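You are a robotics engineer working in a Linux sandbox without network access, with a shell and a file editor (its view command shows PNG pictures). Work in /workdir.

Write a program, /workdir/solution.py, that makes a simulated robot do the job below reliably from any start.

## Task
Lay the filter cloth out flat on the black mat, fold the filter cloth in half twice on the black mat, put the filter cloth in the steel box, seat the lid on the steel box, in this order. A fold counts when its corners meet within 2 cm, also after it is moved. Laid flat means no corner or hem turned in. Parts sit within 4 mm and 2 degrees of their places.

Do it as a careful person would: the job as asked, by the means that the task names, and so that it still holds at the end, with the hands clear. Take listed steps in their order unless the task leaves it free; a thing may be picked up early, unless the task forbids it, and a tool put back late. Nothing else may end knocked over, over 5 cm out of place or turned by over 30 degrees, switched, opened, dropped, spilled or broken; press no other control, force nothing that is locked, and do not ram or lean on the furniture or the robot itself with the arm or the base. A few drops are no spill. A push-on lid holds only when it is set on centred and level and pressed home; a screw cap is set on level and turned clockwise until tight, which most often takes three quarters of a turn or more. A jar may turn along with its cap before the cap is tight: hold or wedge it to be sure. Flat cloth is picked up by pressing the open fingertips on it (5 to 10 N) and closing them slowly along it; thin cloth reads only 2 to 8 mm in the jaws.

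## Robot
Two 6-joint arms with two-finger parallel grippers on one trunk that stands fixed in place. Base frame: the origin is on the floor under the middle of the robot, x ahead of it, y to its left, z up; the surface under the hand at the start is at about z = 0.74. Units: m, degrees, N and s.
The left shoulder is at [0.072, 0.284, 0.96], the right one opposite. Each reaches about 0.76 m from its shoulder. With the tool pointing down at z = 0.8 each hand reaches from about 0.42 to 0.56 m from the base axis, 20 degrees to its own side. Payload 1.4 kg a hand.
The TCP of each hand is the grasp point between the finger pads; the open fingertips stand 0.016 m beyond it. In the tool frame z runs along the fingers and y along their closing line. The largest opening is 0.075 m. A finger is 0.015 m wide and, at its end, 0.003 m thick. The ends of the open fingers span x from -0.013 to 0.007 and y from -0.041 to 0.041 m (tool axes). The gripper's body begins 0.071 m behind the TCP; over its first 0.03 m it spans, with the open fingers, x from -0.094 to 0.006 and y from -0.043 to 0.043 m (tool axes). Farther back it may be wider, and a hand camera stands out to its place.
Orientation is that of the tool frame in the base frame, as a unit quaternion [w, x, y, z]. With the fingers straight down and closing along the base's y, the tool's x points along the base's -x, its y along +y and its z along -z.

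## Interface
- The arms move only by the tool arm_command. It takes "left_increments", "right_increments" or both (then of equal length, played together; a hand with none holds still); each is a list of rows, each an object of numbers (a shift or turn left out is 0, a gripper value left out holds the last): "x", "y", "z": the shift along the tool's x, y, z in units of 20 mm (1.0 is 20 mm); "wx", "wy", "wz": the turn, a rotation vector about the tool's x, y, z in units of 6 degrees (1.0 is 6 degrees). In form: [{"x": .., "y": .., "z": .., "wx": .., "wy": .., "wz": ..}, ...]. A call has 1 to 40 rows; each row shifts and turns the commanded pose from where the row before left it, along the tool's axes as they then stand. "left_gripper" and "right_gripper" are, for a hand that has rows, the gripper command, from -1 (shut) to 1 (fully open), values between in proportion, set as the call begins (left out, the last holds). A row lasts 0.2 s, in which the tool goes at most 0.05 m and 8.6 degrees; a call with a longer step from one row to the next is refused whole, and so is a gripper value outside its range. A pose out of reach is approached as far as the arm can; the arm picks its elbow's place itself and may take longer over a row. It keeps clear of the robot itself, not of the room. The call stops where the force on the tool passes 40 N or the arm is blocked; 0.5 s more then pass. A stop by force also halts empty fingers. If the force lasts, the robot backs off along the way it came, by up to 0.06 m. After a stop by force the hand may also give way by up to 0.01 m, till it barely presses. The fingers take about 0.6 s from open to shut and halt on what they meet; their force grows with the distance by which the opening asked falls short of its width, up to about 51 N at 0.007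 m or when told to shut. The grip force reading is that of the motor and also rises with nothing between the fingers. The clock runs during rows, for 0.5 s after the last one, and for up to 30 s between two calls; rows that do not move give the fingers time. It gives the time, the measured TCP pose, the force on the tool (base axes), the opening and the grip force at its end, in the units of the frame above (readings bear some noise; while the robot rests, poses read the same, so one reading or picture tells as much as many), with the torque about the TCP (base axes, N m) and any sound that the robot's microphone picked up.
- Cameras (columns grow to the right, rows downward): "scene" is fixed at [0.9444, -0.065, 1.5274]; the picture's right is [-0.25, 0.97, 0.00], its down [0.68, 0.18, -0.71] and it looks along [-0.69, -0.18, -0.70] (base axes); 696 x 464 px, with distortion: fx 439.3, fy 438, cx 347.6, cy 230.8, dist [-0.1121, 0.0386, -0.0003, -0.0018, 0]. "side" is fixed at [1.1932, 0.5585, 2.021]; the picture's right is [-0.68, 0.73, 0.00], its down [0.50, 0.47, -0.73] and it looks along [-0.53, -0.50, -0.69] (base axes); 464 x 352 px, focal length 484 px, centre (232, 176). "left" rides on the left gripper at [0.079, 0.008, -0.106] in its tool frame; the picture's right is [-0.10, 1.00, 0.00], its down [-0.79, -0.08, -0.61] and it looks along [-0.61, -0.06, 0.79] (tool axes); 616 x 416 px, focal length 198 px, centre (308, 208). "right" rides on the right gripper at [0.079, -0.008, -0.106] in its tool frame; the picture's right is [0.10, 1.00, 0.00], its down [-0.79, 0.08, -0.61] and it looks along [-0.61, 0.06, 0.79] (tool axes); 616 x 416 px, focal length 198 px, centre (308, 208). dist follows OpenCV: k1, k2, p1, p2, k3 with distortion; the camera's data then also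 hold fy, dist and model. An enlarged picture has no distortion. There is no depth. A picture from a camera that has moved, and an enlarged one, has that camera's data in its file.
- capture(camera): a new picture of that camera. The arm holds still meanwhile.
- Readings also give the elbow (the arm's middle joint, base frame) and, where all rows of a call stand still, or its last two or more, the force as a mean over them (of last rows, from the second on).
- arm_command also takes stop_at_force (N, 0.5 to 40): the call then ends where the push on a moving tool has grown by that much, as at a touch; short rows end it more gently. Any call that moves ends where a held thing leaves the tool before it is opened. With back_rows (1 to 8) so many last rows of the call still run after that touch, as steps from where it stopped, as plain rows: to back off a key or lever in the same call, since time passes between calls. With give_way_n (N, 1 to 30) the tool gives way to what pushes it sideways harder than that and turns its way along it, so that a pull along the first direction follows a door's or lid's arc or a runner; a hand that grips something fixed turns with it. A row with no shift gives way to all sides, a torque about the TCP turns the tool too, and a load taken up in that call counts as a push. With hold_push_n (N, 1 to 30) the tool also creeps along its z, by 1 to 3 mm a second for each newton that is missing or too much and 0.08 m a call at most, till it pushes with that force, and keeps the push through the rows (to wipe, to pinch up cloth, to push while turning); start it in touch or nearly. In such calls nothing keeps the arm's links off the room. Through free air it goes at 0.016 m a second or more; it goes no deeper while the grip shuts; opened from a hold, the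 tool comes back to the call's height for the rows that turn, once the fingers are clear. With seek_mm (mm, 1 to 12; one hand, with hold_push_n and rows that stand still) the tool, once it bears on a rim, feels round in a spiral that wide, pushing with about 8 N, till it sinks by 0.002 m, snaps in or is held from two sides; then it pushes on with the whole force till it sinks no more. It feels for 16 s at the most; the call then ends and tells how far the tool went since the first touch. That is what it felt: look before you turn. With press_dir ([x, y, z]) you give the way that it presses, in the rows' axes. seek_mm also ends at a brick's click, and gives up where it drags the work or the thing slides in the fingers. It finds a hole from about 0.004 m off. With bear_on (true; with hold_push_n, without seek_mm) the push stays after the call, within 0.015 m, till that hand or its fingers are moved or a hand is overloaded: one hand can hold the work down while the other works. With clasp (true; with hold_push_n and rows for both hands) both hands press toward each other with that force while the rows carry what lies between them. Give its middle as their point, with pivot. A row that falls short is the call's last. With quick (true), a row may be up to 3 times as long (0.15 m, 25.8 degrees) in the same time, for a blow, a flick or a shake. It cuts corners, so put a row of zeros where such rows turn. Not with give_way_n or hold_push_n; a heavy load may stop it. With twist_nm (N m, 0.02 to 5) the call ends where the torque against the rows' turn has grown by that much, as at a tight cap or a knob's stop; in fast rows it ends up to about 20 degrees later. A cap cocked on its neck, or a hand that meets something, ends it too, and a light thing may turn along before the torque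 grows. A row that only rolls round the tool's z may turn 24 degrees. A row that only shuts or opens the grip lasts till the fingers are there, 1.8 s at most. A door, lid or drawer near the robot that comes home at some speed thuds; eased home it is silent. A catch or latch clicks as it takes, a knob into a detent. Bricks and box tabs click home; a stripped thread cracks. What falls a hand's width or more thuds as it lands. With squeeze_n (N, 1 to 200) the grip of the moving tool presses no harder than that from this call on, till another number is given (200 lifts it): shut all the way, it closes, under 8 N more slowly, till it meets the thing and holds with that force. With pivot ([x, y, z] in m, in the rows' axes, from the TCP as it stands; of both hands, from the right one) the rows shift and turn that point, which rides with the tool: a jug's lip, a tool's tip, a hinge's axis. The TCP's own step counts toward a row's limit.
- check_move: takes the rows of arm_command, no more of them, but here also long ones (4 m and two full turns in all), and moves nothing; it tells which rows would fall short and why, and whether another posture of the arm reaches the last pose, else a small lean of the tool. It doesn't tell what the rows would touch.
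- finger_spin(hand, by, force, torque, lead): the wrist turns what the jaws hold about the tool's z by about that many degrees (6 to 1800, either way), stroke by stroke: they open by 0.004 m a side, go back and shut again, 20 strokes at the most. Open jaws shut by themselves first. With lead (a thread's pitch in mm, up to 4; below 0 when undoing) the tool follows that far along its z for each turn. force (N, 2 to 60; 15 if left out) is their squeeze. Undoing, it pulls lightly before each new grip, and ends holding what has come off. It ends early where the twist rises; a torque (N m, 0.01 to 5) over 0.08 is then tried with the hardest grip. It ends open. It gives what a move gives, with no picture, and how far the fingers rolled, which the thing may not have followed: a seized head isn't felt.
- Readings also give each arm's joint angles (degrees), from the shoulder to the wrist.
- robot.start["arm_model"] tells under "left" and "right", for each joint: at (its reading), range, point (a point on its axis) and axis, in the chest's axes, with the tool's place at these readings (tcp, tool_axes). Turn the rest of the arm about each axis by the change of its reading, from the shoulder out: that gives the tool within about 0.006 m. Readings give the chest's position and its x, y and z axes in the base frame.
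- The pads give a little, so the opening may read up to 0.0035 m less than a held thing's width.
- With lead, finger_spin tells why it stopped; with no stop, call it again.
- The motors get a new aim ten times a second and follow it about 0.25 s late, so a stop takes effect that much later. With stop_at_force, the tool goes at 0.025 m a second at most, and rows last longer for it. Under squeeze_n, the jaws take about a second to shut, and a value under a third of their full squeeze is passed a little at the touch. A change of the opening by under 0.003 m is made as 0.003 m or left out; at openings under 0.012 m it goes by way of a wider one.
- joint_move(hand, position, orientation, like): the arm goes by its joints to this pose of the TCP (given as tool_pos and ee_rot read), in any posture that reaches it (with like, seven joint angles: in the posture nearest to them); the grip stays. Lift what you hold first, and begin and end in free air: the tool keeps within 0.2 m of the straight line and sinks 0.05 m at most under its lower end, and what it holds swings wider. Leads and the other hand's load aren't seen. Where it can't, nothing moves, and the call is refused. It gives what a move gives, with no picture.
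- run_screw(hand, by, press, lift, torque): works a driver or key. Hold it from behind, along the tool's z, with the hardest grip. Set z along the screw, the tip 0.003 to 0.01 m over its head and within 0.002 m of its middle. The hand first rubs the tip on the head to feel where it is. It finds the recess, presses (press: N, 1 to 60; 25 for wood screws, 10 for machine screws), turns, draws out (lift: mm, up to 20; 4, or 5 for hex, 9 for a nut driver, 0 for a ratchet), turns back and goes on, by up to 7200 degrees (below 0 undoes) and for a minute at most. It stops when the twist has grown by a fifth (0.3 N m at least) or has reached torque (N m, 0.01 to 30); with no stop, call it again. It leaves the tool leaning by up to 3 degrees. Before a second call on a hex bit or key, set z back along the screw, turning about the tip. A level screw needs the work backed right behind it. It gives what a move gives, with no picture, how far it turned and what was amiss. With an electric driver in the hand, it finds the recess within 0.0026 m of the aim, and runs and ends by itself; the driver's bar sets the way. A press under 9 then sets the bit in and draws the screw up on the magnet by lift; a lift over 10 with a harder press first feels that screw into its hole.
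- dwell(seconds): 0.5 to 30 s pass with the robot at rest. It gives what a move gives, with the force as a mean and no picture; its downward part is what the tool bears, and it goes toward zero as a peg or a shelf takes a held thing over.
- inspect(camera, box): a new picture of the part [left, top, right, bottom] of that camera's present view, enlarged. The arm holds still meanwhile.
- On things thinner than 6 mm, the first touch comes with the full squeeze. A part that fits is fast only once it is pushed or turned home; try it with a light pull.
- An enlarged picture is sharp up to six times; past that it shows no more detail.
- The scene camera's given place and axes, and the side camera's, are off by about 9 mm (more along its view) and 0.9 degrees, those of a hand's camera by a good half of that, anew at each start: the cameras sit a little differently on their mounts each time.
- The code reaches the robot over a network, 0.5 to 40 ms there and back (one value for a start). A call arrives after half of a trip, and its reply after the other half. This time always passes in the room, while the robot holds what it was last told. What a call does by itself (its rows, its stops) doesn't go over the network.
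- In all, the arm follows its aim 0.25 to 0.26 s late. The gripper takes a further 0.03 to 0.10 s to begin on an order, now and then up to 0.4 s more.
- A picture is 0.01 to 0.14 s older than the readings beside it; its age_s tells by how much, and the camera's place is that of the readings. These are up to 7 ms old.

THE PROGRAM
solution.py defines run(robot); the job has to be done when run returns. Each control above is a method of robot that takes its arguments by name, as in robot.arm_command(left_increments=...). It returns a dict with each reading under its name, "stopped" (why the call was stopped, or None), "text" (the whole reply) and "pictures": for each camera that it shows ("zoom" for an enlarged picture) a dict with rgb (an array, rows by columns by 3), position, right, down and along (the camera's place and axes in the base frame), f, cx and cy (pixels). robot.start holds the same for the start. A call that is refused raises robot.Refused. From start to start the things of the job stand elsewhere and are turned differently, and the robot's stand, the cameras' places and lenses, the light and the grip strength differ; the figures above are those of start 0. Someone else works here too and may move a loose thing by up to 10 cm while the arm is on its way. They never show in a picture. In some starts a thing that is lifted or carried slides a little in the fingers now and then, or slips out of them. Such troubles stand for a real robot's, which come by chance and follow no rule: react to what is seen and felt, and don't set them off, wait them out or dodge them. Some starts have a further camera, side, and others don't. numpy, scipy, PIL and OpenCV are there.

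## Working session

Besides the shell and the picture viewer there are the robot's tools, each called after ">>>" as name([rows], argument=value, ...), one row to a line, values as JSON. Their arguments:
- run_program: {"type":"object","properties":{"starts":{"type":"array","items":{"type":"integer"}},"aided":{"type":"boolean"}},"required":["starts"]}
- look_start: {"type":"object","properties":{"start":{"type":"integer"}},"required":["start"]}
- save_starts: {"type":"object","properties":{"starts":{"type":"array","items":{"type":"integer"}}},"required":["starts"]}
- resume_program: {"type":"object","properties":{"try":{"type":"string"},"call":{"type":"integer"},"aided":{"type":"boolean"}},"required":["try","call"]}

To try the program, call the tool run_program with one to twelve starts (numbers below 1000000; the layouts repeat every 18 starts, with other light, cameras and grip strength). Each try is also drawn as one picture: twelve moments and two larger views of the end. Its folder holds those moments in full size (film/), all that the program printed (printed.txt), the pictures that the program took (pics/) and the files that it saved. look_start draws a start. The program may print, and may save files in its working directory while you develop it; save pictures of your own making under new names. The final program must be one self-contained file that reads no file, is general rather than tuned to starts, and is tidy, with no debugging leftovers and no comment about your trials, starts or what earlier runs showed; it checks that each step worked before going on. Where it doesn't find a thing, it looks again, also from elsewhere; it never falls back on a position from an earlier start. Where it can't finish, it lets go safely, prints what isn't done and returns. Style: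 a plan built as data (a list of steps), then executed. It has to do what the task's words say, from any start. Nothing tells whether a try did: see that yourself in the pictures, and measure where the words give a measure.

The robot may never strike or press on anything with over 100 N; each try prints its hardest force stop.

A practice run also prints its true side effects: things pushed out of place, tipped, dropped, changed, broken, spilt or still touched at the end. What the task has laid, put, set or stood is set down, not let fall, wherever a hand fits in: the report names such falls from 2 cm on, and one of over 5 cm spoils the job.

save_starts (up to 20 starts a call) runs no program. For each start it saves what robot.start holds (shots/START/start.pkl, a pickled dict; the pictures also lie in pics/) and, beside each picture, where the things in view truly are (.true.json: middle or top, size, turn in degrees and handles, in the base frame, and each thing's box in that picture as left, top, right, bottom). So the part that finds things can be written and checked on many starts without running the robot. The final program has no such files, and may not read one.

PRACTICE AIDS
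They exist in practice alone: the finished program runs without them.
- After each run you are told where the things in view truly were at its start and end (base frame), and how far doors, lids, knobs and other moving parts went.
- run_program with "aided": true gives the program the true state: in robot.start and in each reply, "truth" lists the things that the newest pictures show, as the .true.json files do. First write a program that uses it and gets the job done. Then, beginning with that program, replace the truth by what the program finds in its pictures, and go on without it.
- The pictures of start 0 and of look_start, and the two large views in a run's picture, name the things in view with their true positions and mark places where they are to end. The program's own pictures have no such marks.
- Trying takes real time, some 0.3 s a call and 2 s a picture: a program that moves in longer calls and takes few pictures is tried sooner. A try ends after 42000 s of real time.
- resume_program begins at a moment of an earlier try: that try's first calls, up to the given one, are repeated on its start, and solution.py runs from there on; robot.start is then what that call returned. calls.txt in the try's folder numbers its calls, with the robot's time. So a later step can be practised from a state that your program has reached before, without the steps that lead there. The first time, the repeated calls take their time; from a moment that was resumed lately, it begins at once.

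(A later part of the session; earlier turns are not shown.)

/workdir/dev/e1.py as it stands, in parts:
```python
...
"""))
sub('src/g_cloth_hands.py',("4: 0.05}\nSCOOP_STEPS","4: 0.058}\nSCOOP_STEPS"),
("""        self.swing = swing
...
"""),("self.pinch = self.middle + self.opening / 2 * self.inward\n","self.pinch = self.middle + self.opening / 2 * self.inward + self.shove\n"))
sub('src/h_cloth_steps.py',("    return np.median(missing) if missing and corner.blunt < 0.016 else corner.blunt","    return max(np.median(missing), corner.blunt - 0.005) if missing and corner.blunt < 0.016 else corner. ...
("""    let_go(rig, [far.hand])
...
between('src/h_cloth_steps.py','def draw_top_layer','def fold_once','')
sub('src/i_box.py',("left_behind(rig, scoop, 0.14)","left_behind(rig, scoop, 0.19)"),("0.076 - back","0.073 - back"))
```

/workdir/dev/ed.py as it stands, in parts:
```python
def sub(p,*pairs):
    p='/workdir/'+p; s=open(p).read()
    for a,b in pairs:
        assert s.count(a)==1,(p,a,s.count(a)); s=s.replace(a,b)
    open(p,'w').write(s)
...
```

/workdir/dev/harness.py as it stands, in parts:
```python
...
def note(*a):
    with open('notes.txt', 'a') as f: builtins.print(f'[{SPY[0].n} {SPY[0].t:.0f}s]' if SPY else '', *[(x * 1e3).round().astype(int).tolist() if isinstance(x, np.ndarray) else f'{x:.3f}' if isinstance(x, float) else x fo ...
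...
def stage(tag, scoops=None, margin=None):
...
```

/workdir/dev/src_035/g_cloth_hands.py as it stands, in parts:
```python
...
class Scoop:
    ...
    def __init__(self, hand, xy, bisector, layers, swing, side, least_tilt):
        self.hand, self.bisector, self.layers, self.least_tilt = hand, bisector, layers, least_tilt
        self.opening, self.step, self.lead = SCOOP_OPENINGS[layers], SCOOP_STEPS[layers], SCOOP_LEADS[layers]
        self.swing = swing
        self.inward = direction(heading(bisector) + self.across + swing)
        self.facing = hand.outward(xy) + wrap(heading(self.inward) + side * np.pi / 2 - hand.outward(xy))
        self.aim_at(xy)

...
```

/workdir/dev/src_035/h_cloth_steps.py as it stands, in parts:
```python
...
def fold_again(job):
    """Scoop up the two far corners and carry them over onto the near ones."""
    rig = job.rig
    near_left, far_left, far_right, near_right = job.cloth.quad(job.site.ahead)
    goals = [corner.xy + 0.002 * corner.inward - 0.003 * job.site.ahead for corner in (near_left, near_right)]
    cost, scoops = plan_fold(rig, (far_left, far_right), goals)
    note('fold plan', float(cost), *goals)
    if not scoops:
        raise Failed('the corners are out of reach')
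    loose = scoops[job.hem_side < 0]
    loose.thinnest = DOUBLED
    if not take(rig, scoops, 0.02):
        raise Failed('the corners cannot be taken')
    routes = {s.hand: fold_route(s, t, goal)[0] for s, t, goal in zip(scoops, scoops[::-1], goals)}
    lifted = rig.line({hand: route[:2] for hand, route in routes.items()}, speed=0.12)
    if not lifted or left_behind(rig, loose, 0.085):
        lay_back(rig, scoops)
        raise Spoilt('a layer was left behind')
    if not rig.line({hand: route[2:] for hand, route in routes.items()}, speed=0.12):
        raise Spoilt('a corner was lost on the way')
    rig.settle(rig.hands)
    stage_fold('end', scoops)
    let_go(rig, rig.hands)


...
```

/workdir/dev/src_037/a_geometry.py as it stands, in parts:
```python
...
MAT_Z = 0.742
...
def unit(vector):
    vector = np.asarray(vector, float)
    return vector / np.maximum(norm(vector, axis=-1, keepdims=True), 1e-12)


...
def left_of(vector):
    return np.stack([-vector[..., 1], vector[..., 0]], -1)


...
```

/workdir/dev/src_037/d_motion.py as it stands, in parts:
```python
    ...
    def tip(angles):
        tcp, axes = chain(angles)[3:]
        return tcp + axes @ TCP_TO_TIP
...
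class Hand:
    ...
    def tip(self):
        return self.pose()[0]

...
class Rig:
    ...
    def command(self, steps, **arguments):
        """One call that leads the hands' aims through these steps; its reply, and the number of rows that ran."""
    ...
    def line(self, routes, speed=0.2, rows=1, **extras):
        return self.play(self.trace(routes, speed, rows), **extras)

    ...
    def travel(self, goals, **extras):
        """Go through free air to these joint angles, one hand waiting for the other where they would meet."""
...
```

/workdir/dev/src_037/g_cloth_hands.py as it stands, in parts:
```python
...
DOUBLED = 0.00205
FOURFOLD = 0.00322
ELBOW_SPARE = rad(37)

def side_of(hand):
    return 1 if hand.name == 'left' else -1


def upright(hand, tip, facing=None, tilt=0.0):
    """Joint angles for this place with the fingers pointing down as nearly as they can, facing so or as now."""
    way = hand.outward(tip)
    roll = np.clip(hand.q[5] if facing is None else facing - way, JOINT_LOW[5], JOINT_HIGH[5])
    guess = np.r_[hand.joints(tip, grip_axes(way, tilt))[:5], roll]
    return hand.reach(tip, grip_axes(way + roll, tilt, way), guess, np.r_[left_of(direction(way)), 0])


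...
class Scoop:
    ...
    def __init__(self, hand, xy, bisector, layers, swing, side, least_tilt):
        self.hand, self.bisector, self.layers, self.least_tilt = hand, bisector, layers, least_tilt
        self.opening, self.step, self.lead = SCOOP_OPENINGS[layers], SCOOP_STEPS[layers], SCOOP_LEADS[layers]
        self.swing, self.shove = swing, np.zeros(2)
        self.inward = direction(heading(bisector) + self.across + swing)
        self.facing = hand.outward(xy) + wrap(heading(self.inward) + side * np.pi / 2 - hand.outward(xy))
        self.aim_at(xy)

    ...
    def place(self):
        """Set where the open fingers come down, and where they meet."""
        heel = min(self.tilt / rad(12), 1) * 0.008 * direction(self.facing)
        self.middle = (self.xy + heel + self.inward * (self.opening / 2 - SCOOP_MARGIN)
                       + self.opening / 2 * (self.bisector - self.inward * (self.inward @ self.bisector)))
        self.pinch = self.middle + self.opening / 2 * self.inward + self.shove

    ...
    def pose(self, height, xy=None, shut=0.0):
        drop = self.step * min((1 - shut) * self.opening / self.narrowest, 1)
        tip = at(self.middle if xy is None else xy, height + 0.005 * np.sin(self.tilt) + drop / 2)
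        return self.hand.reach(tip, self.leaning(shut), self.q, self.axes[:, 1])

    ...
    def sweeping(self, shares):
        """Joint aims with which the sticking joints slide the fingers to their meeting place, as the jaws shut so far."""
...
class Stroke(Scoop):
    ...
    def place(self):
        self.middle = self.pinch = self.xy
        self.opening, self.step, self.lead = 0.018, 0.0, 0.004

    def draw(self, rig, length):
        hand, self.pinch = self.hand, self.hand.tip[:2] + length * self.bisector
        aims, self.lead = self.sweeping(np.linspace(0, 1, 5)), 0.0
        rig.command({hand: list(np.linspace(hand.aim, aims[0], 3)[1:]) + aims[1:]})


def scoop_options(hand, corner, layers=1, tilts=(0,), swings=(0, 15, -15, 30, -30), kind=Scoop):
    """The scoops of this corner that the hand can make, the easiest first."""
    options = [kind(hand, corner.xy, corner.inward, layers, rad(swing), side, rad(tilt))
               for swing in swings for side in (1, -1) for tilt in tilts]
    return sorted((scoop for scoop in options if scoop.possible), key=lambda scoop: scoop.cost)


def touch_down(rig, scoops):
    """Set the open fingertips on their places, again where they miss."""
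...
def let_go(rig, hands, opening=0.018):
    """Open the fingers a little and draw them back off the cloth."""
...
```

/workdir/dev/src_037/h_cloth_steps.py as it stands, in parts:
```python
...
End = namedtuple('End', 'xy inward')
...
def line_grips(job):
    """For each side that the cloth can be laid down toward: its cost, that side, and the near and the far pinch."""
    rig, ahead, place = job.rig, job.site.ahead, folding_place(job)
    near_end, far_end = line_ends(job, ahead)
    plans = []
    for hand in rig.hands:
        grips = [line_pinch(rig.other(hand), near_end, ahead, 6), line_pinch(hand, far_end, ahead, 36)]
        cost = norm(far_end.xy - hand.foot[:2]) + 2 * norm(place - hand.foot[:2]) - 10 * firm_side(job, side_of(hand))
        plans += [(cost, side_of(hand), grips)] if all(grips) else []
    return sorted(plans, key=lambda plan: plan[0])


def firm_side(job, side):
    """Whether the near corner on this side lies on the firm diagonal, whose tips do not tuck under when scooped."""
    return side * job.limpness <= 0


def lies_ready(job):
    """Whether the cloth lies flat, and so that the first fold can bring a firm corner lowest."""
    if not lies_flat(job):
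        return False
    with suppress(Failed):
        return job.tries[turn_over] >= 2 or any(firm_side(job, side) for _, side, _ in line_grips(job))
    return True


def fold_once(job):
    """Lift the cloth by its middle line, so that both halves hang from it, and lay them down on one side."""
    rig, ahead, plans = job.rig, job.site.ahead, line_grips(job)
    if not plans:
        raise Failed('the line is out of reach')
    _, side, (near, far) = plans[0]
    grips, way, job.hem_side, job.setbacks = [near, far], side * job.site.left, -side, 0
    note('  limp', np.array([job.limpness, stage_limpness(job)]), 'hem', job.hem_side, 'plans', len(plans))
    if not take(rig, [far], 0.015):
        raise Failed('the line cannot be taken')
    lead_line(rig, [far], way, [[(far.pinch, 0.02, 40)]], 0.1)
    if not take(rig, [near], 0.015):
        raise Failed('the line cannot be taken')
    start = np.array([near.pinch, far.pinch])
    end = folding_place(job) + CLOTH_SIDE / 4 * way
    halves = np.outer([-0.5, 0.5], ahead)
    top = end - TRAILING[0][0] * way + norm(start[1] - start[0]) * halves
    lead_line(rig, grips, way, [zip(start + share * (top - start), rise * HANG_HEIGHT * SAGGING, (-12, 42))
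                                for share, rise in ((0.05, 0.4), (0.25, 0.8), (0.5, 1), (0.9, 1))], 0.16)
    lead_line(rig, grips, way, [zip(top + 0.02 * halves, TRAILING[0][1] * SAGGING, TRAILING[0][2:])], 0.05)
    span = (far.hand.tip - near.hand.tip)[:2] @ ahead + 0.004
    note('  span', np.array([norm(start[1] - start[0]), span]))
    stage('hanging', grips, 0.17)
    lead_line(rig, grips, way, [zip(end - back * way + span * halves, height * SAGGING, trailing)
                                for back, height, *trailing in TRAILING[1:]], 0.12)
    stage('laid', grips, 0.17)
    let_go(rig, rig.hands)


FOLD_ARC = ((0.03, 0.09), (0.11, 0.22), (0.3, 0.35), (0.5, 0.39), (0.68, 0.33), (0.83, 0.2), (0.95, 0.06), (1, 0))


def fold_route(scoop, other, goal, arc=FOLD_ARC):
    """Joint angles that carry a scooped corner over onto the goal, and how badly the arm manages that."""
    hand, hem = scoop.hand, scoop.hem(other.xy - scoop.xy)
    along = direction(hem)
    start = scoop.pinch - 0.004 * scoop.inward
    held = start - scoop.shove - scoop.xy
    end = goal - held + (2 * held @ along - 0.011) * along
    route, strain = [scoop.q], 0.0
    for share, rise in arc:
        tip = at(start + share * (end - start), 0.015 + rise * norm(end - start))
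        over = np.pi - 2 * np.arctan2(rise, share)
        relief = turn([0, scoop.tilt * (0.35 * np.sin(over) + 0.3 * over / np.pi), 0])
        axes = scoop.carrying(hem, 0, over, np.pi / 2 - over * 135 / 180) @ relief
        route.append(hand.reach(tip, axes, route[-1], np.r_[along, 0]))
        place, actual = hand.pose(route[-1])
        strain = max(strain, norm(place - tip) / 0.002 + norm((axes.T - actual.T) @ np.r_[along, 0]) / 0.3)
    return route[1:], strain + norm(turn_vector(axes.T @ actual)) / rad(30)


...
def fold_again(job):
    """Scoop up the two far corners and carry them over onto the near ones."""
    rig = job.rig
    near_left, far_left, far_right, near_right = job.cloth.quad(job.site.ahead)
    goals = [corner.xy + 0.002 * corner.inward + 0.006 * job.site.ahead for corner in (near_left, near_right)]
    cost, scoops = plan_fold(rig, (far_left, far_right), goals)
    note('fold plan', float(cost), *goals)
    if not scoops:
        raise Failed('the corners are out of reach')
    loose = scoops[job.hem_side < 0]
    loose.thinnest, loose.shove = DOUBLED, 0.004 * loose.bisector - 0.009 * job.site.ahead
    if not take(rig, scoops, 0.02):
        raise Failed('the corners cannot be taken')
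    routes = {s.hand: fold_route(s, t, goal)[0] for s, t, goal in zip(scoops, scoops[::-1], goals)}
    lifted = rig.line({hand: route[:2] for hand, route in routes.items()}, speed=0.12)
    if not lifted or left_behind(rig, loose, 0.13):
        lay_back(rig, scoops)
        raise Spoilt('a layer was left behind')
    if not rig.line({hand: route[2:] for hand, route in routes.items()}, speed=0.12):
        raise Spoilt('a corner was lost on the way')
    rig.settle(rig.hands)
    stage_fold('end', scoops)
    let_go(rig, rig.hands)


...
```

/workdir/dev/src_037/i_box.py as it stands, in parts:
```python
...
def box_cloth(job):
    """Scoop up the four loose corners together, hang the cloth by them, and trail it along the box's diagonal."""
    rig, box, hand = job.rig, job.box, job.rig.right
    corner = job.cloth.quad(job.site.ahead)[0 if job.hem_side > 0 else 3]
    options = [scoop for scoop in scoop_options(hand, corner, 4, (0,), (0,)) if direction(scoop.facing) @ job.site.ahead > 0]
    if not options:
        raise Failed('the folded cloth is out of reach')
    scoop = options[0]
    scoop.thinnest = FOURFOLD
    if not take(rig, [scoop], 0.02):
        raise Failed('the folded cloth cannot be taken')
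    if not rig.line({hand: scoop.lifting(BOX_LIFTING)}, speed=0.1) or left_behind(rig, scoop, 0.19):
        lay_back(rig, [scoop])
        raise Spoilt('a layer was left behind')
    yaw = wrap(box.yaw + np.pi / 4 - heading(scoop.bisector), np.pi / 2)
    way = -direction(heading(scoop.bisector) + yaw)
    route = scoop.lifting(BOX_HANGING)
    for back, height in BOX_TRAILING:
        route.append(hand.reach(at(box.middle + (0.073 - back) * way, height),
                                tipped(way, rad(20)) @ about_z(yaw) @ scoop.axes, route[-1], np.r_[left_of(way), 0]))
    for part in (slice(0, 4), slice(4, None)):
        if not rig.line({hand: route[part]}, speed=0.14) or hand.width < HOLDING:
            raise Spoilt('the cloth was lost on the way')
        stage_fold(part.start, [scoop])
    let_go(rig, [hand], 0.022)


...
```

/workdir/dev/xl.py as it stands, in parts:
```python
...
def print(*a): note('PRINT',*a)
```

```bash
cd /workdir && cat src/d_motion.py
```

```text
# ---------------------------------------------------------------- motion

JOINT_SIGNS = {'left': np.array([-1, 1, 1, 1, 1, 1]), 'right': np.array([1, 1, 1, 1, -1, -1])}
JOINT_STIFFNESS = np.array([80., 80, 80, 10, 10, 10])
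JOINT_EASE = np.array([1, 1, 1, 0.5, 0.3, 0.3])
OPEN = 0.075
ROW_TIME = 0.2
GRIPPER_BALLS = np.array([[-0.044, 0, -0.12, 0.04], [-0.066, 0, -0.085, 0.045], [-0.022, 0, -0.085, 0.045],
                          [0.04, 0, -0.105, 0.014], [0.085, 0, -0.112, 0.021], [-0.02, 0, -0.045, 0.032],
                          [-0.008, 0, -0.015, 0.02], [-0.003, 0, 0.005, 0.012]])
PLATE = np.array([[-0.09, -0.432, 0.795], [0.161, 0.432, 0.858]])
PLATE_MARGINS = np.array([0.017, 0.015, 0.017, 0.017, 0.034, 0.035, 0.015, 0.016, 0.038, 0.038, 0.048])
ARM_GAP = 0.02


def grip_axes(facing, tilt=0.0, tilt_heading=None):
    """Tool axes with the camera looking along facing, and the fingers tilted toward tilt_heading."""
    toward = facing if tilt_heading is None else tilt_heading
    return turn(-tilt * np.r_[left_of(direction(toward)), 0]) @ about_z(facing) @ FINGERS_DOWN


def gap_between(balls, others):
    return (norm(balls[:, None, :3] - others[:, :3], axis=2) - balls[:, 3:] - others[:, 3]).min()


def tip_jacobian(q):
    def tip(angles):
        tcp, axes = chain(angles)[3:]
        return tcp + axes @ TCP_TO_TIP
    return np.array([(tip(q + 1e-4 * e) - tip(q)) / 1e-4 for e in np.eye(6)]).T


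class Hand:
    """One arm, addressed by the true pose of the point between its fingertips."""

    def __init__(self, name, survey, start, obstacles):
        self.name, self.survey, self.obstacles = name, survey, obstacles
        self.read(start)
        self.aim = self.q.copy()
        self.goal = self.q.copy()
        self.load, self.support, self.burden = np.zeros(6), np.zeros(6), 0.0
        self.opening, self.astray = OPEN, False

    def read(self, reply):
        angles = np.array(reply[self.name + '_joint angles'])[[0, 1, 3, 4, 5, 6]]
        self.q = rad(angles - [0, 0, 0, 0, 90, 0]) * JOINT_SIGNS[self.name]
        self.width = reply[self.name + '_grip_width']
        self.force = self.survey.stand()[1] @ reply[self.name + '_wrist_force']

    @property
    def foot(self):
        return self.survey.foot_pose(self.name)[0]

    def pose(self, q=None):
        tcp, axes = self.survey.tool_pose(self.name, self.q if q is None else q)
        return tcp + axes @ TCP_TO_TIP, axes

    @property
    def tip(self):
        return self.pose()[0]

    def joints(self, tip, axes):
        return self.survey.joints_for(self.name, tip - axes @ TCP_TO_TIP, axes)

    def crowding(self, q):
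        """How far each part of the hand intrudes on the room kept round the robot, the table and the things on it."""
        balls = self.balls(q)[-11:]
        shift, swing = self.survey.stand()
        centres = (balls[:, :3] - shift) @ swing
        gaps = [norm(centres - np.clip(centres, *PLATE), axis=1) - balls[:, 3] - PLATE_MARGINS,
                norm(balls[3:, :2] - self.foot[:2], axis=1) - balls[3:, 3] - 0.07,
                balls[:-3, 2] - balls[:-3, 3] - MAT_Z - 0.015]
        gaps += [thing.gaps(balls[:-2]) - 0.013 for thing in self.obstacles.values()]
        return np.maximum(-np.concatenate(gaps), 0)

    def can_take(self, q, intrusion=0.0):
        return joint_room(q) > rad(2) and self.crowding(q).max() <= intrusion

    def reach(self, tip, axes, guess=None, hinge=None):
        """Joint angles that put the fingertips there, the axes turned as little as need be, and that about the hinge."""
        def misfit(q):
            place, actual = self.pose(q)
            error = turn_vector(actual @ axes.T)
            error = error if hinge is None else error - 0.7 * (error @ hinge) * hinge
            return np.r_[(place - tip) / 0.0005, error / rad(10), self.crowding(q) / 0.001]

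        low, high = JOINT_LOW + rad(2), JOINT_HIGH - rad(2)
        q = self.joints(tip, axes)
        guess = q if guess is None else guess
        if self.can_take(q) and abs(q[5] - guess[5]) < np.pi:
            return q
        return least_squares(misfit, np.clip(guess, low + 0.01, high - 0.01), bounds=(low, high), ftol=1e-3,
                             max_nfev=60).x

    def shifted(self, q, tip):
        """Joint angles near these that bring the fingertips to this place nearby."""
        for _ in range(3):
            slopes = self.survey.foot_pose(self.name)[1] @ tip_jacobian(q) * JOINT_EASE
            step = slopes.T @ np.linalg.solve(slopes @ slopes.T + 1e-4 * np.eye(3), tip - self.pose(q)[0])
            q = np.clip(q + JOINT_EASE * step, JOINT_LOW - rad(2), JOINT_HIGH + rad(2))
        return q

    def outward(self, xy):
        return heading(np.asarray(xy)[:2] - self.foot[:2])

    def balls(self, q=None):
        """Balls (x, y, z, radius) that cover the arm; the last eight are the hand."""
        q = (self.q if q is None else q) + self.survey.x[self.survey.part[self.name]][:6]
        elbow, joint, wrist, tcp, axes = chain(q)
        motor = wrist + 0.055 * np.cross(about_z(q[0])[:, 1], unit(joint - wrist))
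        centres = np.vstack([np.linspace(0 * elbow, elbow, 6), np.linspace(elbow, joint, 6), wrist, motor,
                             tcp + GRIPPER_BALLS[:, :3] @ axes.T])
        foot, lean = self.survey.foot_pose(self.name)
        return np.c_[foot + centres @ lean.T, np.r_[np.full(14, 0.042), GRIPPER_BALLS[:, 3]]]

    def fingers(self, q, opening):
        """Balls that cover the fingers at this opening."""
        tip, axes = self.pose(q)
        return np.array([np.r_[tip + axes @ [x, side * (opening / 2 + y), z], radius] for side in (1, -1)
                         for x, y, z, radius in ((0, 0, -0.006, 0.008), (-0.004, 0.002, -0.024, 0.012),
                                                 (-0.01, 0.004, -0.045, 0.018))])

    def bearing(self, force, q=None):
        """The joint offsets with which the fingertips exert this force."""
        return tip_jacobian(self.q if q is None else q).T @ (self.survey.stand()[1].T @ force) / JOINT_STIFFNESS

    def aims_along(self, path, load):
        """Joint aims that make the sticking joints follow the path, bear the hand's burden and end with this load."""
        usual = stiction(self.q)
        lead = np.clip(self.aim - self.q - self.load - self.support, -1.8 * usual, 1.8 * usual)
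        ways = first_ways = np.sign(lead)
        surplus = np.maximum(np.abs(lead) - usual, -rad(0.15)) * (np.abs(lead) > 0.6 * usual) * (not self.load.any())
        driven, last, aims = np.zeros(6, bool), self.q, []
        for k, q in enumerate(path):
            moves, presses = np.abs(q - last) > rad(0.1), np.abs(load) > 0.5 * usual
            ways = np.where(presses, np.sign(load), np.where(moves, np.sign(q - last), ways))
            driven, last = driven | moves | presses, np.where(moves, q, last)
            kept = (ways == first_ways) * (np.abs(q - self.q) < rad(15)) * ~presses
            lead = lead + driven * np.clip(ways * (stiction(q) + kept * surplus) - lead, -rad(1.6), rad(1.6))
            share = min((k + 1) / max(len(path) - 1, 1), 1)
            self.support = self.bearing(self.burden * UP, q) if self.burden else np.zeros(6)
            aims.append(q + lead + self.support + self.load + share * (load - self.load))
        return aims


def row_between(before, after):
    """The row that leads from one set of joint angles to another."""
    (tcp, axes), (next_tcp, next_axes) = chain(before)[3:], chain(after)[3:]
    numbers = np.r_[axes.T @ (next_tcp - tcp) / 0.02, turn_vector(axes.T @ next_axes) / rad(6)]
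    return dict(zip(('x', 'y', 'z', 'wx', 'wy', 'wz'), numbers.tolist()))


def row_length(before, after):
    """That row's share of the longest step allowed."""
    numbers = list(row_between(before, after).values())
    return max(norm(numbers[:3]) * 0.02 / 0.049, norm(numbers[3:]) * 6 / 8.4)


def short_steps(before, after):
    """The way between two sets of joint angles for each hand, cut into steps that a row can make."""
    parts = int(np.ceil(max(row_length(a, b) for a, b in zip(before, after))))
    if parts <= 1:
        return [after]
    stops = np.linspace(before, after, parts + 1)
    return [step for a, b in zip(stops, stops[1:]) for step in short_steps(a, b)]


def paced(path):
    """The path (steps by hands by joints), slowed where it is fast and eased in and out."""
    lengths = np.array([max(max(row_length(a, b) for a, b in zip(before, after)), np.abs(after - before).max() / rad(13))
                        for before, after in zip(path, path[1:])])
    gone = np.cumsum(lengths) - lengths / 2
    allowed = np.minimum(np.sqrt(0.04 + np.minimum(0.5 * gone, 0.22 * (lengths.sum() - gone))), 0.86)
    times = np.r_[0, np.cumsum(np.maximum(lengths / allowed, 1))]
    return interp1d(times, path, axis=0)(np.linspace(0, times[-1], int(np.ceil(times[-1] - 0.01)) + 1))


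class Rig:
    """Both arms and all cameras."""

    def __init__(self, robot, survey):
        self.robot, self.survey, self.obstacles, self.time = robot, survey, {}, 0.0
        self.left, self.right = self.hands = [Hand(name, survey, robot.start, self.obstacles) for name in HANDS]

    def other(self, hand):
        return self.right if hand is self.left else self.left

    def hidden(self, view):
        """Where the robot may stand between the camera and the table."""
        mask = np.uint8(~view.clear_of_gripper())
        shift, swing = self.survey.stand()
        plate = np.array([[x, y, z] for x in np.linspace(*PLATE[:, 0], 3) for y in np.linspace(*PLATE[:, 1], 9)
                          for z in PLATE[:, 2]]) @ swing.T + shift
        plate = plate[(plate - view.place) @ view.axes[:, 2] > 0.05]
        if len(plate):
            cv2.fillConvexPoly(mask, cv2.convexHull(np.int32(view.project(plate))), 1)
        for hand in self.hands:
            for ball in hand.balls()[:0 if hand.name == view.camera else None]:
                depth = (ball[:3] - view.place) @ view.axes[:, 2]
                if depth > 0.1:
                    radius = (ball[3] + 0.022) * view.focal[0] * norm(ball[:3] - view.place) / depth ** 2
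                    cv2.circle(mask, tuple(int(n) for n in view.project(ball[:3])), int(radius), 1, -1)
        return mask > 0

    def read(self, reply):
        for hand in self.hands:
            hand.read(reply)
        self.time = reply['time_s']
        return reply

    def anchor(self, hand):
        """Make the pose where the hand is its commanded pose, which is unknown after a row fell short."""
        q = hand.q.copy()
        tcp, axes = chain(q)[3:]
        angles = np.degrees(q * JOINT_SIGNS[hand.name]) + [0, 0, 0, 0, 90, 0]
        with suppress(self.robot.Refused):
            self.read(self.robot.joint_move(hand=hand.name, position=(self.survey.foot[hand.name] + tcp).tolist(),
                                            orientation=np.roll(Rotation.from_matrix(axes).as_quat(), 1).tolist(),
                                            like=np.insert(angles, 2, 0).tolist()))
            hand.aim, hand.astray = q, False
        note('anchor', hand.name, not hand.astray)

    def command(self, steps, **arguments):
        """One call that leads the hands' aims through these steps; its reply, and the number of rows that ran."""
        for hand, aims in steps.items():
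            arguments[hand.name + '_increments'] = [row_between(a, b) for a, b in zip([hand.aim] + aims, aims)]
        reply = self.read(self.robot.arm_command(**arguments))
        short = dict(re.findall(r'(\w+) hand out of reach.*?row (\d+)', reply['text'])) if len(steps) == 2 else {}
        count = min([len(aims)] + [int(row) for row in short.values()])
        for hand, aims in steps.items():
            hand.aim, hand.astray = aims[count - 1], hand.astray or hand.name in short
            if reply['stopped']:
                hand.aim, hand.goal, hand.astray = hand.q.copy(), hand.q.copy(), False
                hand.load, hand.support = np.zeros(6), np.zeros(6)
            adrift = hand.opening > 0 and np.abs(hand.aim - hand.q - hand.load).max() > rad(4)
            if (hand.astray or adrift) and hand.tip[2] > MAT_Z + 0.025:
                self.anchor(hand)
        return reply, count

    def set_jaws(self, openings):
        for hand, opening in openings.items():
            hand.opening = opening
        return {hand.name + '_gripper': float(2 * opening / OPEN - 1) for hand, opening in openings.items()}

    def play(self, paths, openings=None, loads=None, **options):
        """Run joint paths of equal length; False if the robot stopped short of their end."""
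        hands, aims = list(paths), []
        path = paced(np.stack([[hand.q] + list(paths[hand]) for hand in hands], 1))
        for k, hand in enumerate(hands):
            load = (loads or {}).get(hand, np.zeros(6))
            aims.append(hand.aims_along(list(path[1:, k]) + [path[-1, k]], load))
            hand.goal, hand.load = path[-1, k], load
        steps = [np.array([hand.aim for hand in hands])]
        for step in np.stack(aims, 1):
            steps += short_steps(steps[-1], step)
        steps, jaws, setbacks = steps[1:], self.set_jaws(openings or {}), 0
        while steps:
            chunk = (short_steps(np.array([hand.aim for hand in hands]), steps[0]) + steps[1:])
            reply, count = self.command({hand: [step[k] for step in chunk[:40]] for k, hand in enumerate(hands)},
                                        **jaws, **options)
            setbacks += count < len(chunk[:40])
            if reply['stopped'] or 'meet the other arm' in reply['text'] or setbacks > 3:
                return False
            steps, jaws = chunk[count:], {}
        return True

    def skirt(self, before, after, depth=3):
        """The step from one set of joint angles to the next, with more stops where it would cut close by something."""
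        middle = {hand: (before[hand] + q) / 2 for hand, q in after.items()}
        cutting = [hand for hand, q in middle.items() if hand.crowding(q).max() > 0.007]
        if not cutting or not depth:
            return [after]
        for hand in cutting:
            place = (hand.pose(before[hand])[0] + hand.pose(after[hand])[0]) / 2
            middle[hand] = hand.reach(place, hand.pose(middle[hand])[1], middle[hand])
        if any(hand.crowding(middle[hand]).max() > 0.007 for hand in cutting):
            return [after]
        return self.skirt(before, middle, depth - 1) + self.skirt(middle, after, depth - 1)

    def trace(self, routes, speed, rows=1, arcs=False):
        """Joint paths that lead the fingertips in step through lists of joint angles, straight or round the shoulder."""
        steps = [{hand: hand.q for hand in routes}]
        stops = {hand: [(hand.pose(q)[0], q) for q in [hand.q] + route] for hand, route in routes.items()}
        for k in range(len(next(iter(routes.values())))):
            legs = {hand: stop[k] + stop[k + 1] for hand, stop in stops.items()}
            count = max(max(norm(end - tip) / (speed * ROW_TIME), np.abs(end_q - q).max() / rad(12))
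                        for tip, q, end, end_q in legs.values())
            for share in np.linspace(0, 1, max(int(np.ceil(count)), rows) + 1)[1:]:
                step = {}
                for hand, (tip, q, end, end_q) in legs.items():
                    place = tip + share * (end - tip)
                    if arcs:
                        radii = norm(np.array([tip, end])[:, :2] - hand.foot[:2], axis=1)
                        place[:2] = hand.foot[:2] + np.interp(share, [0, 1], radii) * direction(hand.outward(place))
                    step[hand] = hand.shifted(q + share * (end_q - q), place)
                    if share < 1 and hand.crowding(step[hand]).max() > 0.003:
                        step[hand] = hand.reach(place, hand.pose(step[hand])[1], step[hand])
                steps += self.skirt(steps[-1], step)
        return {hand: [step[hand] for step in steps[1:]] for hand in routes}

    def line(self, routes, speed=0.2, rows=1, **extras):
        return self.play(self.trace(routes, speed, rows), **extras)

    def swing(self, goals, **extras):
        """Go to these joint angles by the shortest way."""
        count = int(max(np.abs(q - hand.q).max() / rad(12) for hand, q in goals.items())) + 2
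        return self.play({hand: np.linspace(hand.q, q, count)[1:] for hand, q in goals.items()}, **extras)

    def travel(self, goals, **extras):
        """Go through free air to these joint angles, one hand waiting for the other where they would meet."""
        paths = self.trace({hand: [q] for hand, q in goals.items()}, 0.25, arcs=True)
        count = len(next(iter(paths.values())))
        balls = [[hand.balls(q) for q in [hand.q] + paths.get(hand, [hand.q] * count)] for hand in self.hands]

        def steps(wait):
            return np.clip(np.arange(count + abs(wait) + 1)[:, None] - np.maximum([wait, -wait], 0), 0, count)

        def gap(wait):
            return min(gap_between(balls[0][i], balls[1][j]) for i, j in steps(wait))

        wait = max((0, -count // 2, count // 2, -count, count), key=lambda wait: min(gap(wait), ARM_GAP))
        return self.play({hand: [([hand.q] + paths[hand])[k] for k in ks[1:]]
                          for hand, ks in zip(self.hands, steps(wait).T) if hand in goals}, **extras)

    def settle(self, hands, within=0.003, tries=2):
        """Nudge the joints until the fingertips rest where they were last sent."""
        for _ in range(tries):
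            astray = [hand for hand in hands if norm(hand.tip - hand.pose(hand.goal)[0]) > within]
            if astray:
                self.play({hand: [hand.goal] for hand in astray})

    def grip(self, openings, rows=2, **options):
        """Set the fingers' openings while the arms keep their aim."""
        self.command({hand: [hand.aim] * rows for hand in openings}, **self.set_jaws(openings), **options)

    def rest(self, seconds):
        self.read(self.robot.dwell(seconds=seconds))

    def look(self, camera):
        """A new picture; that of a hand camera is fitted to the mat."""
        for pause in (0, 1.0):
            if pause:
                self.rest(pause)
            view = self.survey.view(camera, self.robot.capture(camera=camera)['pictures'][camera])
            view.registered = camera not in HANDS or self.survey.register(view)
            if view.registered:
                break
        view.hidden = self.hidden(view)
        return view

    def glance(self, hand):
        """A new picture of a hand's camera, placed by the arm's readings alone."""
        return self.survey.view(hand.name, self.robot.capture(camera=hand.name)['pictures'][hand.name])

    def zoom(self, view, points, margin=0.0):
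        """An enlarged picture, from where the view was taken, of the part round these points."""
        spots = np.array([point + margin * np.array([x, y, 0]) for point in points for x in (-1, 1) for y in (-1, 1)])
        pixels, size = view.project(spots), np.array(view.rgb.shape[1::-1])
        span = size * np.clip((np.ptp(pixels, axis=0) / size).max(), 1 / 6, 1)
        corner = np.clip((pixels.min(0) + pixels.max(0) - span) / 2, 0, size - span)
        box = [int(n) for n in np.r_[corner, corner + span]]
        close = self.survey.view(view.camera, self.robot.inspect(camera=view.camera, box=box)['pictures']['zoom'])
        close.place, close.axes = view.place, view.axes
        close.hidden = self.hidden(close)
        return close

    def fixed_views(self, points, margin=0.0):
        """Enlarged pictures of these points from the cameras that stand in the room."""
        return [self.zoom(self.survey.view(*start), points, margin) for start in self.survey.fixed.items()]

    def close_views(self, hands, points, margin):
        """Enlarged pictures of these points from the cameras in the room and those of these hands."""
        return self.fixed_views(points, margin) + [self.zoom(self.look(hand.name), points, margin) for hand in hands]
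```

```bash
cd /workdir && grep -h -A14 "fold plan" runs/037_start98/notes.txt | cut -c1-230 | head -40; cat > dev/an88.py <<'E'
# F2: hand tips relative to the goals; goals relative to the true near pair (ahead, side-out)
import sys,re,numpy as np,glob
R=[]
for f in sorted(sum((glob.glob(f'/workdir/runs/{p}*/notes.txt') for p in sys.argv[1:]),[])):
    order=None; end=None
    for l in open(f):
        m=re.search(r' limp .* hem (-?1)',l)
        if m:
            side=int(m[1]); near=F[:,0]<F[:,0].mean(); bottom=(F[:,1]-F[:,1].mean())*side<0
            order=[int(np.flatnonzero((near==a)&(bottom==b))[0]) for a,b in((1,1),(1,0),(0,0),(0,1))]
        m=re.search(r'fold plan \S+ (\[.*?\]) (\[.*?\])',l)
        if m: goals=np.array([eval(m[1]),eval(m[2])])
        m=re.search(r'snap end pic(\d+) (\[\[.*?\]\]).*tips (\[.*?\]) (\[.*?\])',l)
        if m: end=(np.array(eval(m[2])),np.array(eval(m[3])),np.array(eval(m[4])),m[1])
        m=re.search(r'== area.*?(\[\[.*?\]\])',l)
        if m:
            C=np.array(eval(m[1]),float)
            if end is not None and order:
                o=F[order[:2],:2].mean(0); S=np.array([1,side]); k=0 if side>0 else 1
                row=np.r_[(goals[k]-o)*S,(goals[1-k]-o)*S,(end[1+k][:2]-goals[k])*S,(end[2-k][:2]-goals[1-k])*S,(C[order[2:],:2].mean(0)-C[order[:2],:2].mean(0))*S]
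                R.append(row); print(f.split('/')[3],'SW'[order[0]%2],side,row.round().astype(int))
            end=None; F=C
print('goal loose, goal other, loose-goal, other-goal, far-near'); print(np.mean(R,0).round(1)); print(np.std(R,0).round(1))
E
python3 dev/an88.py 036 037
```

```text
[172 200s] fold plan 2.311 [-184, 85] [-187, -63]
[178 210s]  miss [3, -5] [0, 5]
[178 210s] press l [130.  89.] in -134 face -44 tilt 28 z4 off 3,-5 F8 step 2.4 | press r [135. -69.] in 134 face 44 tilt 36 z3 off 0,5 F8 step 2.4 |
[182 214s]   swept w25 lag 8 z3.6 w19 lag 7 z3.6
[186 216s]    held Scoop l sw0 op40 st2.4 ld8 sl0.85 | w25 z16 pinch 36 tool [[8, 0, -3], [-5, 0, -12]]
[187 216s]    held Scoop r sw0 op40 st2.4 ld8 sl0.85 | w19 z12 pinch 27 tool [[-55, 90, 37], [-44, 94, 48]]
[189 218s]    LEFT pic189 share 0.03 missed False tool [[10, -1, -3], [-4, -1, -13]] z [66, 83]
[196 225s]   snap end pic193 [[-176, 76, 18], [-190, 76, 28], [-193, 85, 12], [-191, 74, 10]] D [11, 17, 17, 18, 19, 20] tips [-180, 71, 14] [-168, -45, 23] w [22, 15]
[205 233s] == area 0.0247 open 0.260 top 0.765 [[-183, 84, 18], [-196, 81, 21], [-194, 85, 12], [-192, 75, 10]] D [10, 10, 13, 13, 14, 15]
[205 233s] shape [160, 161] fill 0.976
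[205 233s] boxed [0, 0, 0, 0] [0, 0, 0, 0]
[205 233s] shape [160, 161] fill 0.976
[205 233s] #### put the cloth in the box 1
[210 242s]  miss [0, -3]
[210 242s] press r [-192.   97.] in -47 face 43 tilt 8 z2 off -0,-3 F9 step 5.0 |
036_start76 S 1 [   0    5    0 -146    5  -18   20   21   -6    6]
036_start80 S -1 [  -1   -2    5 -144   19  -16    7   13   -4    2]
036_start84 S -1 [  -5    6    1 -154   10  -26   14   24   -2    6]
036_start88 S 1 [  -4    5    4 -137   12  -16   16   10    3    9]
037_start100 S -1 [   6   -4   13 -158   10  -18   10   22  -13  -13]
037_start102 S -1 [   6    0   10 -140   16  -17   16   12    2    0]
037_start103 W 1 [   4    2   12 -144   10  -17    9   18    4    9]
037_start107 S -1 [   4    0    9 -149    2  -18   10   15  -15  -11]
037_start116 W 1 [   3    0    7 -144   15  -16    8   13    8   -3]
037_start95 S 1 [   1   -2   19 -136   16  -16   16   13   14   -4]
037_start97 S -1 [   6    4    8 -146    8  -20   17   21    6    1]
037_start98 W 1 [   8    6    6 -142    4  -14   19   18    4    2]
goal loose, goal other, loose-goal, other-goal, far-near
[   2.4    1.7    7.8 -144.9   10.6  -17.7   13.5   16.7   -0.     0.3]
[4.1 3.5 5.1 6.  5.1 2.9 4.3 4.4 8.1 6.8]
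```

```bash
cd /workdir && cat dev/ed.py && python3 - <<'E'
import sys; sys.path.insert(0,'dev')
from ed import *
sub('src/g_cloth_hands.py',
 ("FOURFOLD = 0.00322\n",""),
 ("        self.swing, self.shove = swing, np.zeros(2)\n","        self.swing = swing\n"),
 ("self.middle + self.opening / 2 * self.inward + self.shove","self.middle + self.opening / 2 * self.inward"),
 ('''    def draw(self, rig, length):
        hand, self.pinch = self.hand, self.hand.tip[:2] + length * self.bisector
        aims, self.lead = self.sweeping(np.linspace(0, 1, 5)), 0.0
        rig.command({hand: list(np.linspace(hand.aim, aims[0], 3)[1:]) + aims[1:]})
''','''    def draw(self, rig, length):
        """Aim farther and farther along, until the fingertips have slid so far; then lift them."""
        hand, start, ahead = self.hand, self.hand.tip[:2], length
        while (left := length - (hand.tip[:2] - start) @ self.bisector) > 0.002 and ahead < length + 0.03:
            self.pinch, ahead = start + ahead * self.bisector, ahead + max(0.6 * left, 0.003)
            rig.command({hand: list(np.linspace(hand.aim, self.sweeping([0, 1])[-1], 4)[1:])})
            note('   drawn', np.array([(hand.tip[:2] - start) @ self.bisector, (hand.tip[:2] - start) @ left_of(self.bisector), hand.tip[2] - MAT_Z]))
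        rig.line({hand: [self.pose(0.04, hand.tip[:2])]}, speed=0.08)
'''),
 ("self.opening, self.step, self.lead = 0.018, 0.0, 0.004","self.opening, self.step, self.lead = 0.018, 0.0, 0.0"),
)
sub('src/i_box.py',("    scoop.thinnest = FOURFOLD\n",""))
sub('src/h_cloth_steps.py',
 ("- 10 * firm_side(job, side_of(hand))","- 10 * limp_side(job, side_of(hand))"),
 ('''def firm_side(job, side):
    """Whether the near corner on this side lies on the firm diagonal, whose tips do not tuck under when scooped."""
    return side * job.limpness <= 0''','''def limp_side(job, side):
    """Whether the near corner on this side lies on the limp diagonal, whose tips are the easier to get under."""
    return side * job.limpness >= 0'''),
 ("can bring a firm corner lowest","can bring a limp corner lowest"),
 ("any(firm_side(job, side)","any(limp_side(job, side)"),
 ('''    held = start - scoop.shove - scoop.xy
    end = goal - held + (2 * held @ along - 0.011) * along
''',''),
 ("def fold_route(scoop, other, goal, arc=FOLD_ARC):","def fold_route(scoop, other, end, arc=FOLD_ARC):"),
 ("carry a scooped corner over onto the goal,","carry a scooped corner over to this place,"),
 ("    goals = [corner.xy + 0.002 * corner.inward + 0.006 * job.site.ahead for corner in (near_left, near_right)]\n",
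  "    goals = [corner.xy + 0.012 * job.site.ahead - side * (0.01 if side == job.hem_side else 0.006) * job.site.left\n             for corner, side in ((near_left, 1), (near_right, -1))]\n"),
 ("    loose.thinnest, loose.shove = DOUBLED, 0.004 * loose.bisector - 0.009 * job.site.ahead\n","    loose.thinnest = DOUBLED\n"),
 ('''    stage('laid', grips, 0.17)
    let_go(rig, rig.hands)
''','''    stage('laid', grips, 0.17)
    spot = near.hand.tip[:2] + 0.02 * ahead - 0.045 * way
    let_go(rig, rig.hands)
    draw_even(rig, near.hand, End(spot, unit(way - 0.15 * ahead)))
'''),
 ('''def fold_once(job):''','''def draw_even(rig, hand, place):
    """Draw the top layer toward the fold here, as it comes to lie too far out where the fingers stood upright."""
    for stroke in scoop_options(hand, place, 2, (0,), (0,), Stroke)[:1]:
        rig.travel({hand: stroke.pose(0.04)})
        stage_stroke(stroke)
        touch_down(rig, [stroke])
        stroke.draw(rig, 0.013)


def fold_once(job):'''),
)
E
grep -n "shove\|firm_side" src/*.py; sed -n 1,200p dev/harness.py | grep -n "def " ; grep -n "def stage" dev/*.py | cut -c1-160
```

```text
def sub(p,*pairs):
    p='/workdir/'+p; s=open(p).read()
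    for a,b in pairs:
        assert s.count(a)==1,(p,a,s.count(a)); s=s.replace(a,b)
    open(p,'w').write(s)
def between(p,a,b,new):
    p='/workdir/'+p; s=open(p).read(); i=s.index(a); j=s.index(b,i+1) if b else len(s)
    open(p,'w').write(s[:i]+new+s[j:])
src/h_cloth_steps.py:210:    job.mended, job.shovelled = MOST_MENDS * [hold.hand.tip[:2] for hold in doubled if not hold.flips], False
src/h_cloth_steps.py:248:    if doubled and not job.shovelled:
src/h_cloth_steps.py:249:        job.shovelled = True
src/h_cloth_steps.py:250:        stage_snap('before shovel', scoop.hand)
src/y_job.py:18:        self.shovelled = False
6:def pack(sv):
9:def unpack(b):
14:    def __init__(s, robot, n=0):
17:    def __getattr__(s, name):
19:        def g(**k):
31:    def attach(s, rig):
33:    def thing(s, name):
35:    def save(s):
42:def dev_rig(robot):
48:    def off(r): return abs(r[2]['time_s'] - robot.start.get('time_s', r[2]['time_s'])) + norm(np.subtract(r[2]['right_tool_pos'], robot.start.get('right_tool_pos', r[2]['right_tool_pos'])))
56:def to_mat(spy, p):
60:def note(*a):
62:def say(spy, *a): note(*a)
63:def stage(tag, scoops=None, margin=None):
81:def run(robot):
dev/an58.py:4:def stage(*a): pass
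dev/dry.py:6:def stage(*a): pass
dev/dry.py:8:def stage_drag(): return .012
dev/dry.py:9:def stage_limpness(job): return job.limpness
dev/dry.py:13:def stage_target(b,s): return b.middle
dev/dry18.py:4:def stage_scoop(tag,S):
dev/dry18.py:6:def stage_fold(*a): pass
dev/dry19.py:4:def stage_scoop(tag,S):
dev/dry19.py:6:def stage_fold(*a): pass
dev/harness.py:63:def stage(tag, scoops=None, margin=None):
dev/sol_030.py:2227:def stage(tag, scoops=None, margin=None):
dev/sol_030.py:2272:def stage_lid(tag,a,b=None,aim=None):
dev/sol_030.py:2277:def stage_box(tag,b):
dev/sol_030.py:2280:def stage_things(job):
dev/sol_030.py:2308:def stage_fold(tag,scoops):
dev/sol_030.py:2313:def stage_scoop(tag,scoops):
dev/sol_030.py:2336:def stage_variant(s,tried): pass
dev/solution_x17.py:2201:def stage(tag, scoops=None, margin=None):
dev/solution_x17.py:2246:def stage_lid(tag,a,b=None,aim=None):
dev/solution_x17.py:2251:def stage_box(tag,b):
dev/solution_x17.py:2254:def stage_things(job):
dev/solution_x17.py:2281:def stage_fold(tag,scoops):
dev/x17.py:1:def stage_fold(tag,scoops):
dev/x18.py:1:def stage_variant(s,tried):
dev/x19.py:3:def stage_variant(s,tried): pass
dev/x20.py:2:def stage_variant(s,tried):
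dev/x20.py:4:def stage_left(s,share,seen,verdict):
dev/x20.py:8:def stage_target(box,s): return s.xy+.111*s.bisector if VIRTUAL[0] else box.middle
dev/x21.py:1:def stage_variant(s,tried): pass
dev/x21.py:2:def stage_left(s,share,seen):
dev/x21.py:5:def stage_target(box,s): return box.middle
dev/x21.py:6:def stage_tip(job,corner,views):
dev/x22.py:1:def stage_left(s,off):
dev/x22.py:4:def stage_tip(job,corner,missing):
dev/x22.py:9:def stage_limpness(job):
dev/x22.py:11:def stage_drag():
dev/x22.py:13:def stage_snap(tag,hand):
dev/x23.py:1:def stage_left(s,off):
dev/x23.py:4:def stage_tip(job,corner,missing):
dev/x23.py:9:def stage_limpness(job):
dev/x23.py:11:def stage_drag():
dev/x23.py:13:def stage_snap(tag,hand):
dev/xh.py:1:def stage_left(s,off):
dev/xh.py:4:def stage_tip(job,corner,missing):
dev/xh.py:9:def stage_limpness(job):
dev/xh.py:11:def stage_drag():
dev/xh.py:13:def stage_snap(tag,hand):
dev/xl.py:21:def stage_lid(tag,a,b=None,aim=None):
dev/xl.py:26:def stage_box(tag,b):
dev/xl.py:29:def stage_things(job):
dev/xs.py:2:def stage_fold(tag,scoops):
dev/xs.py:7:def stage_scoop(tag,scoops):
```

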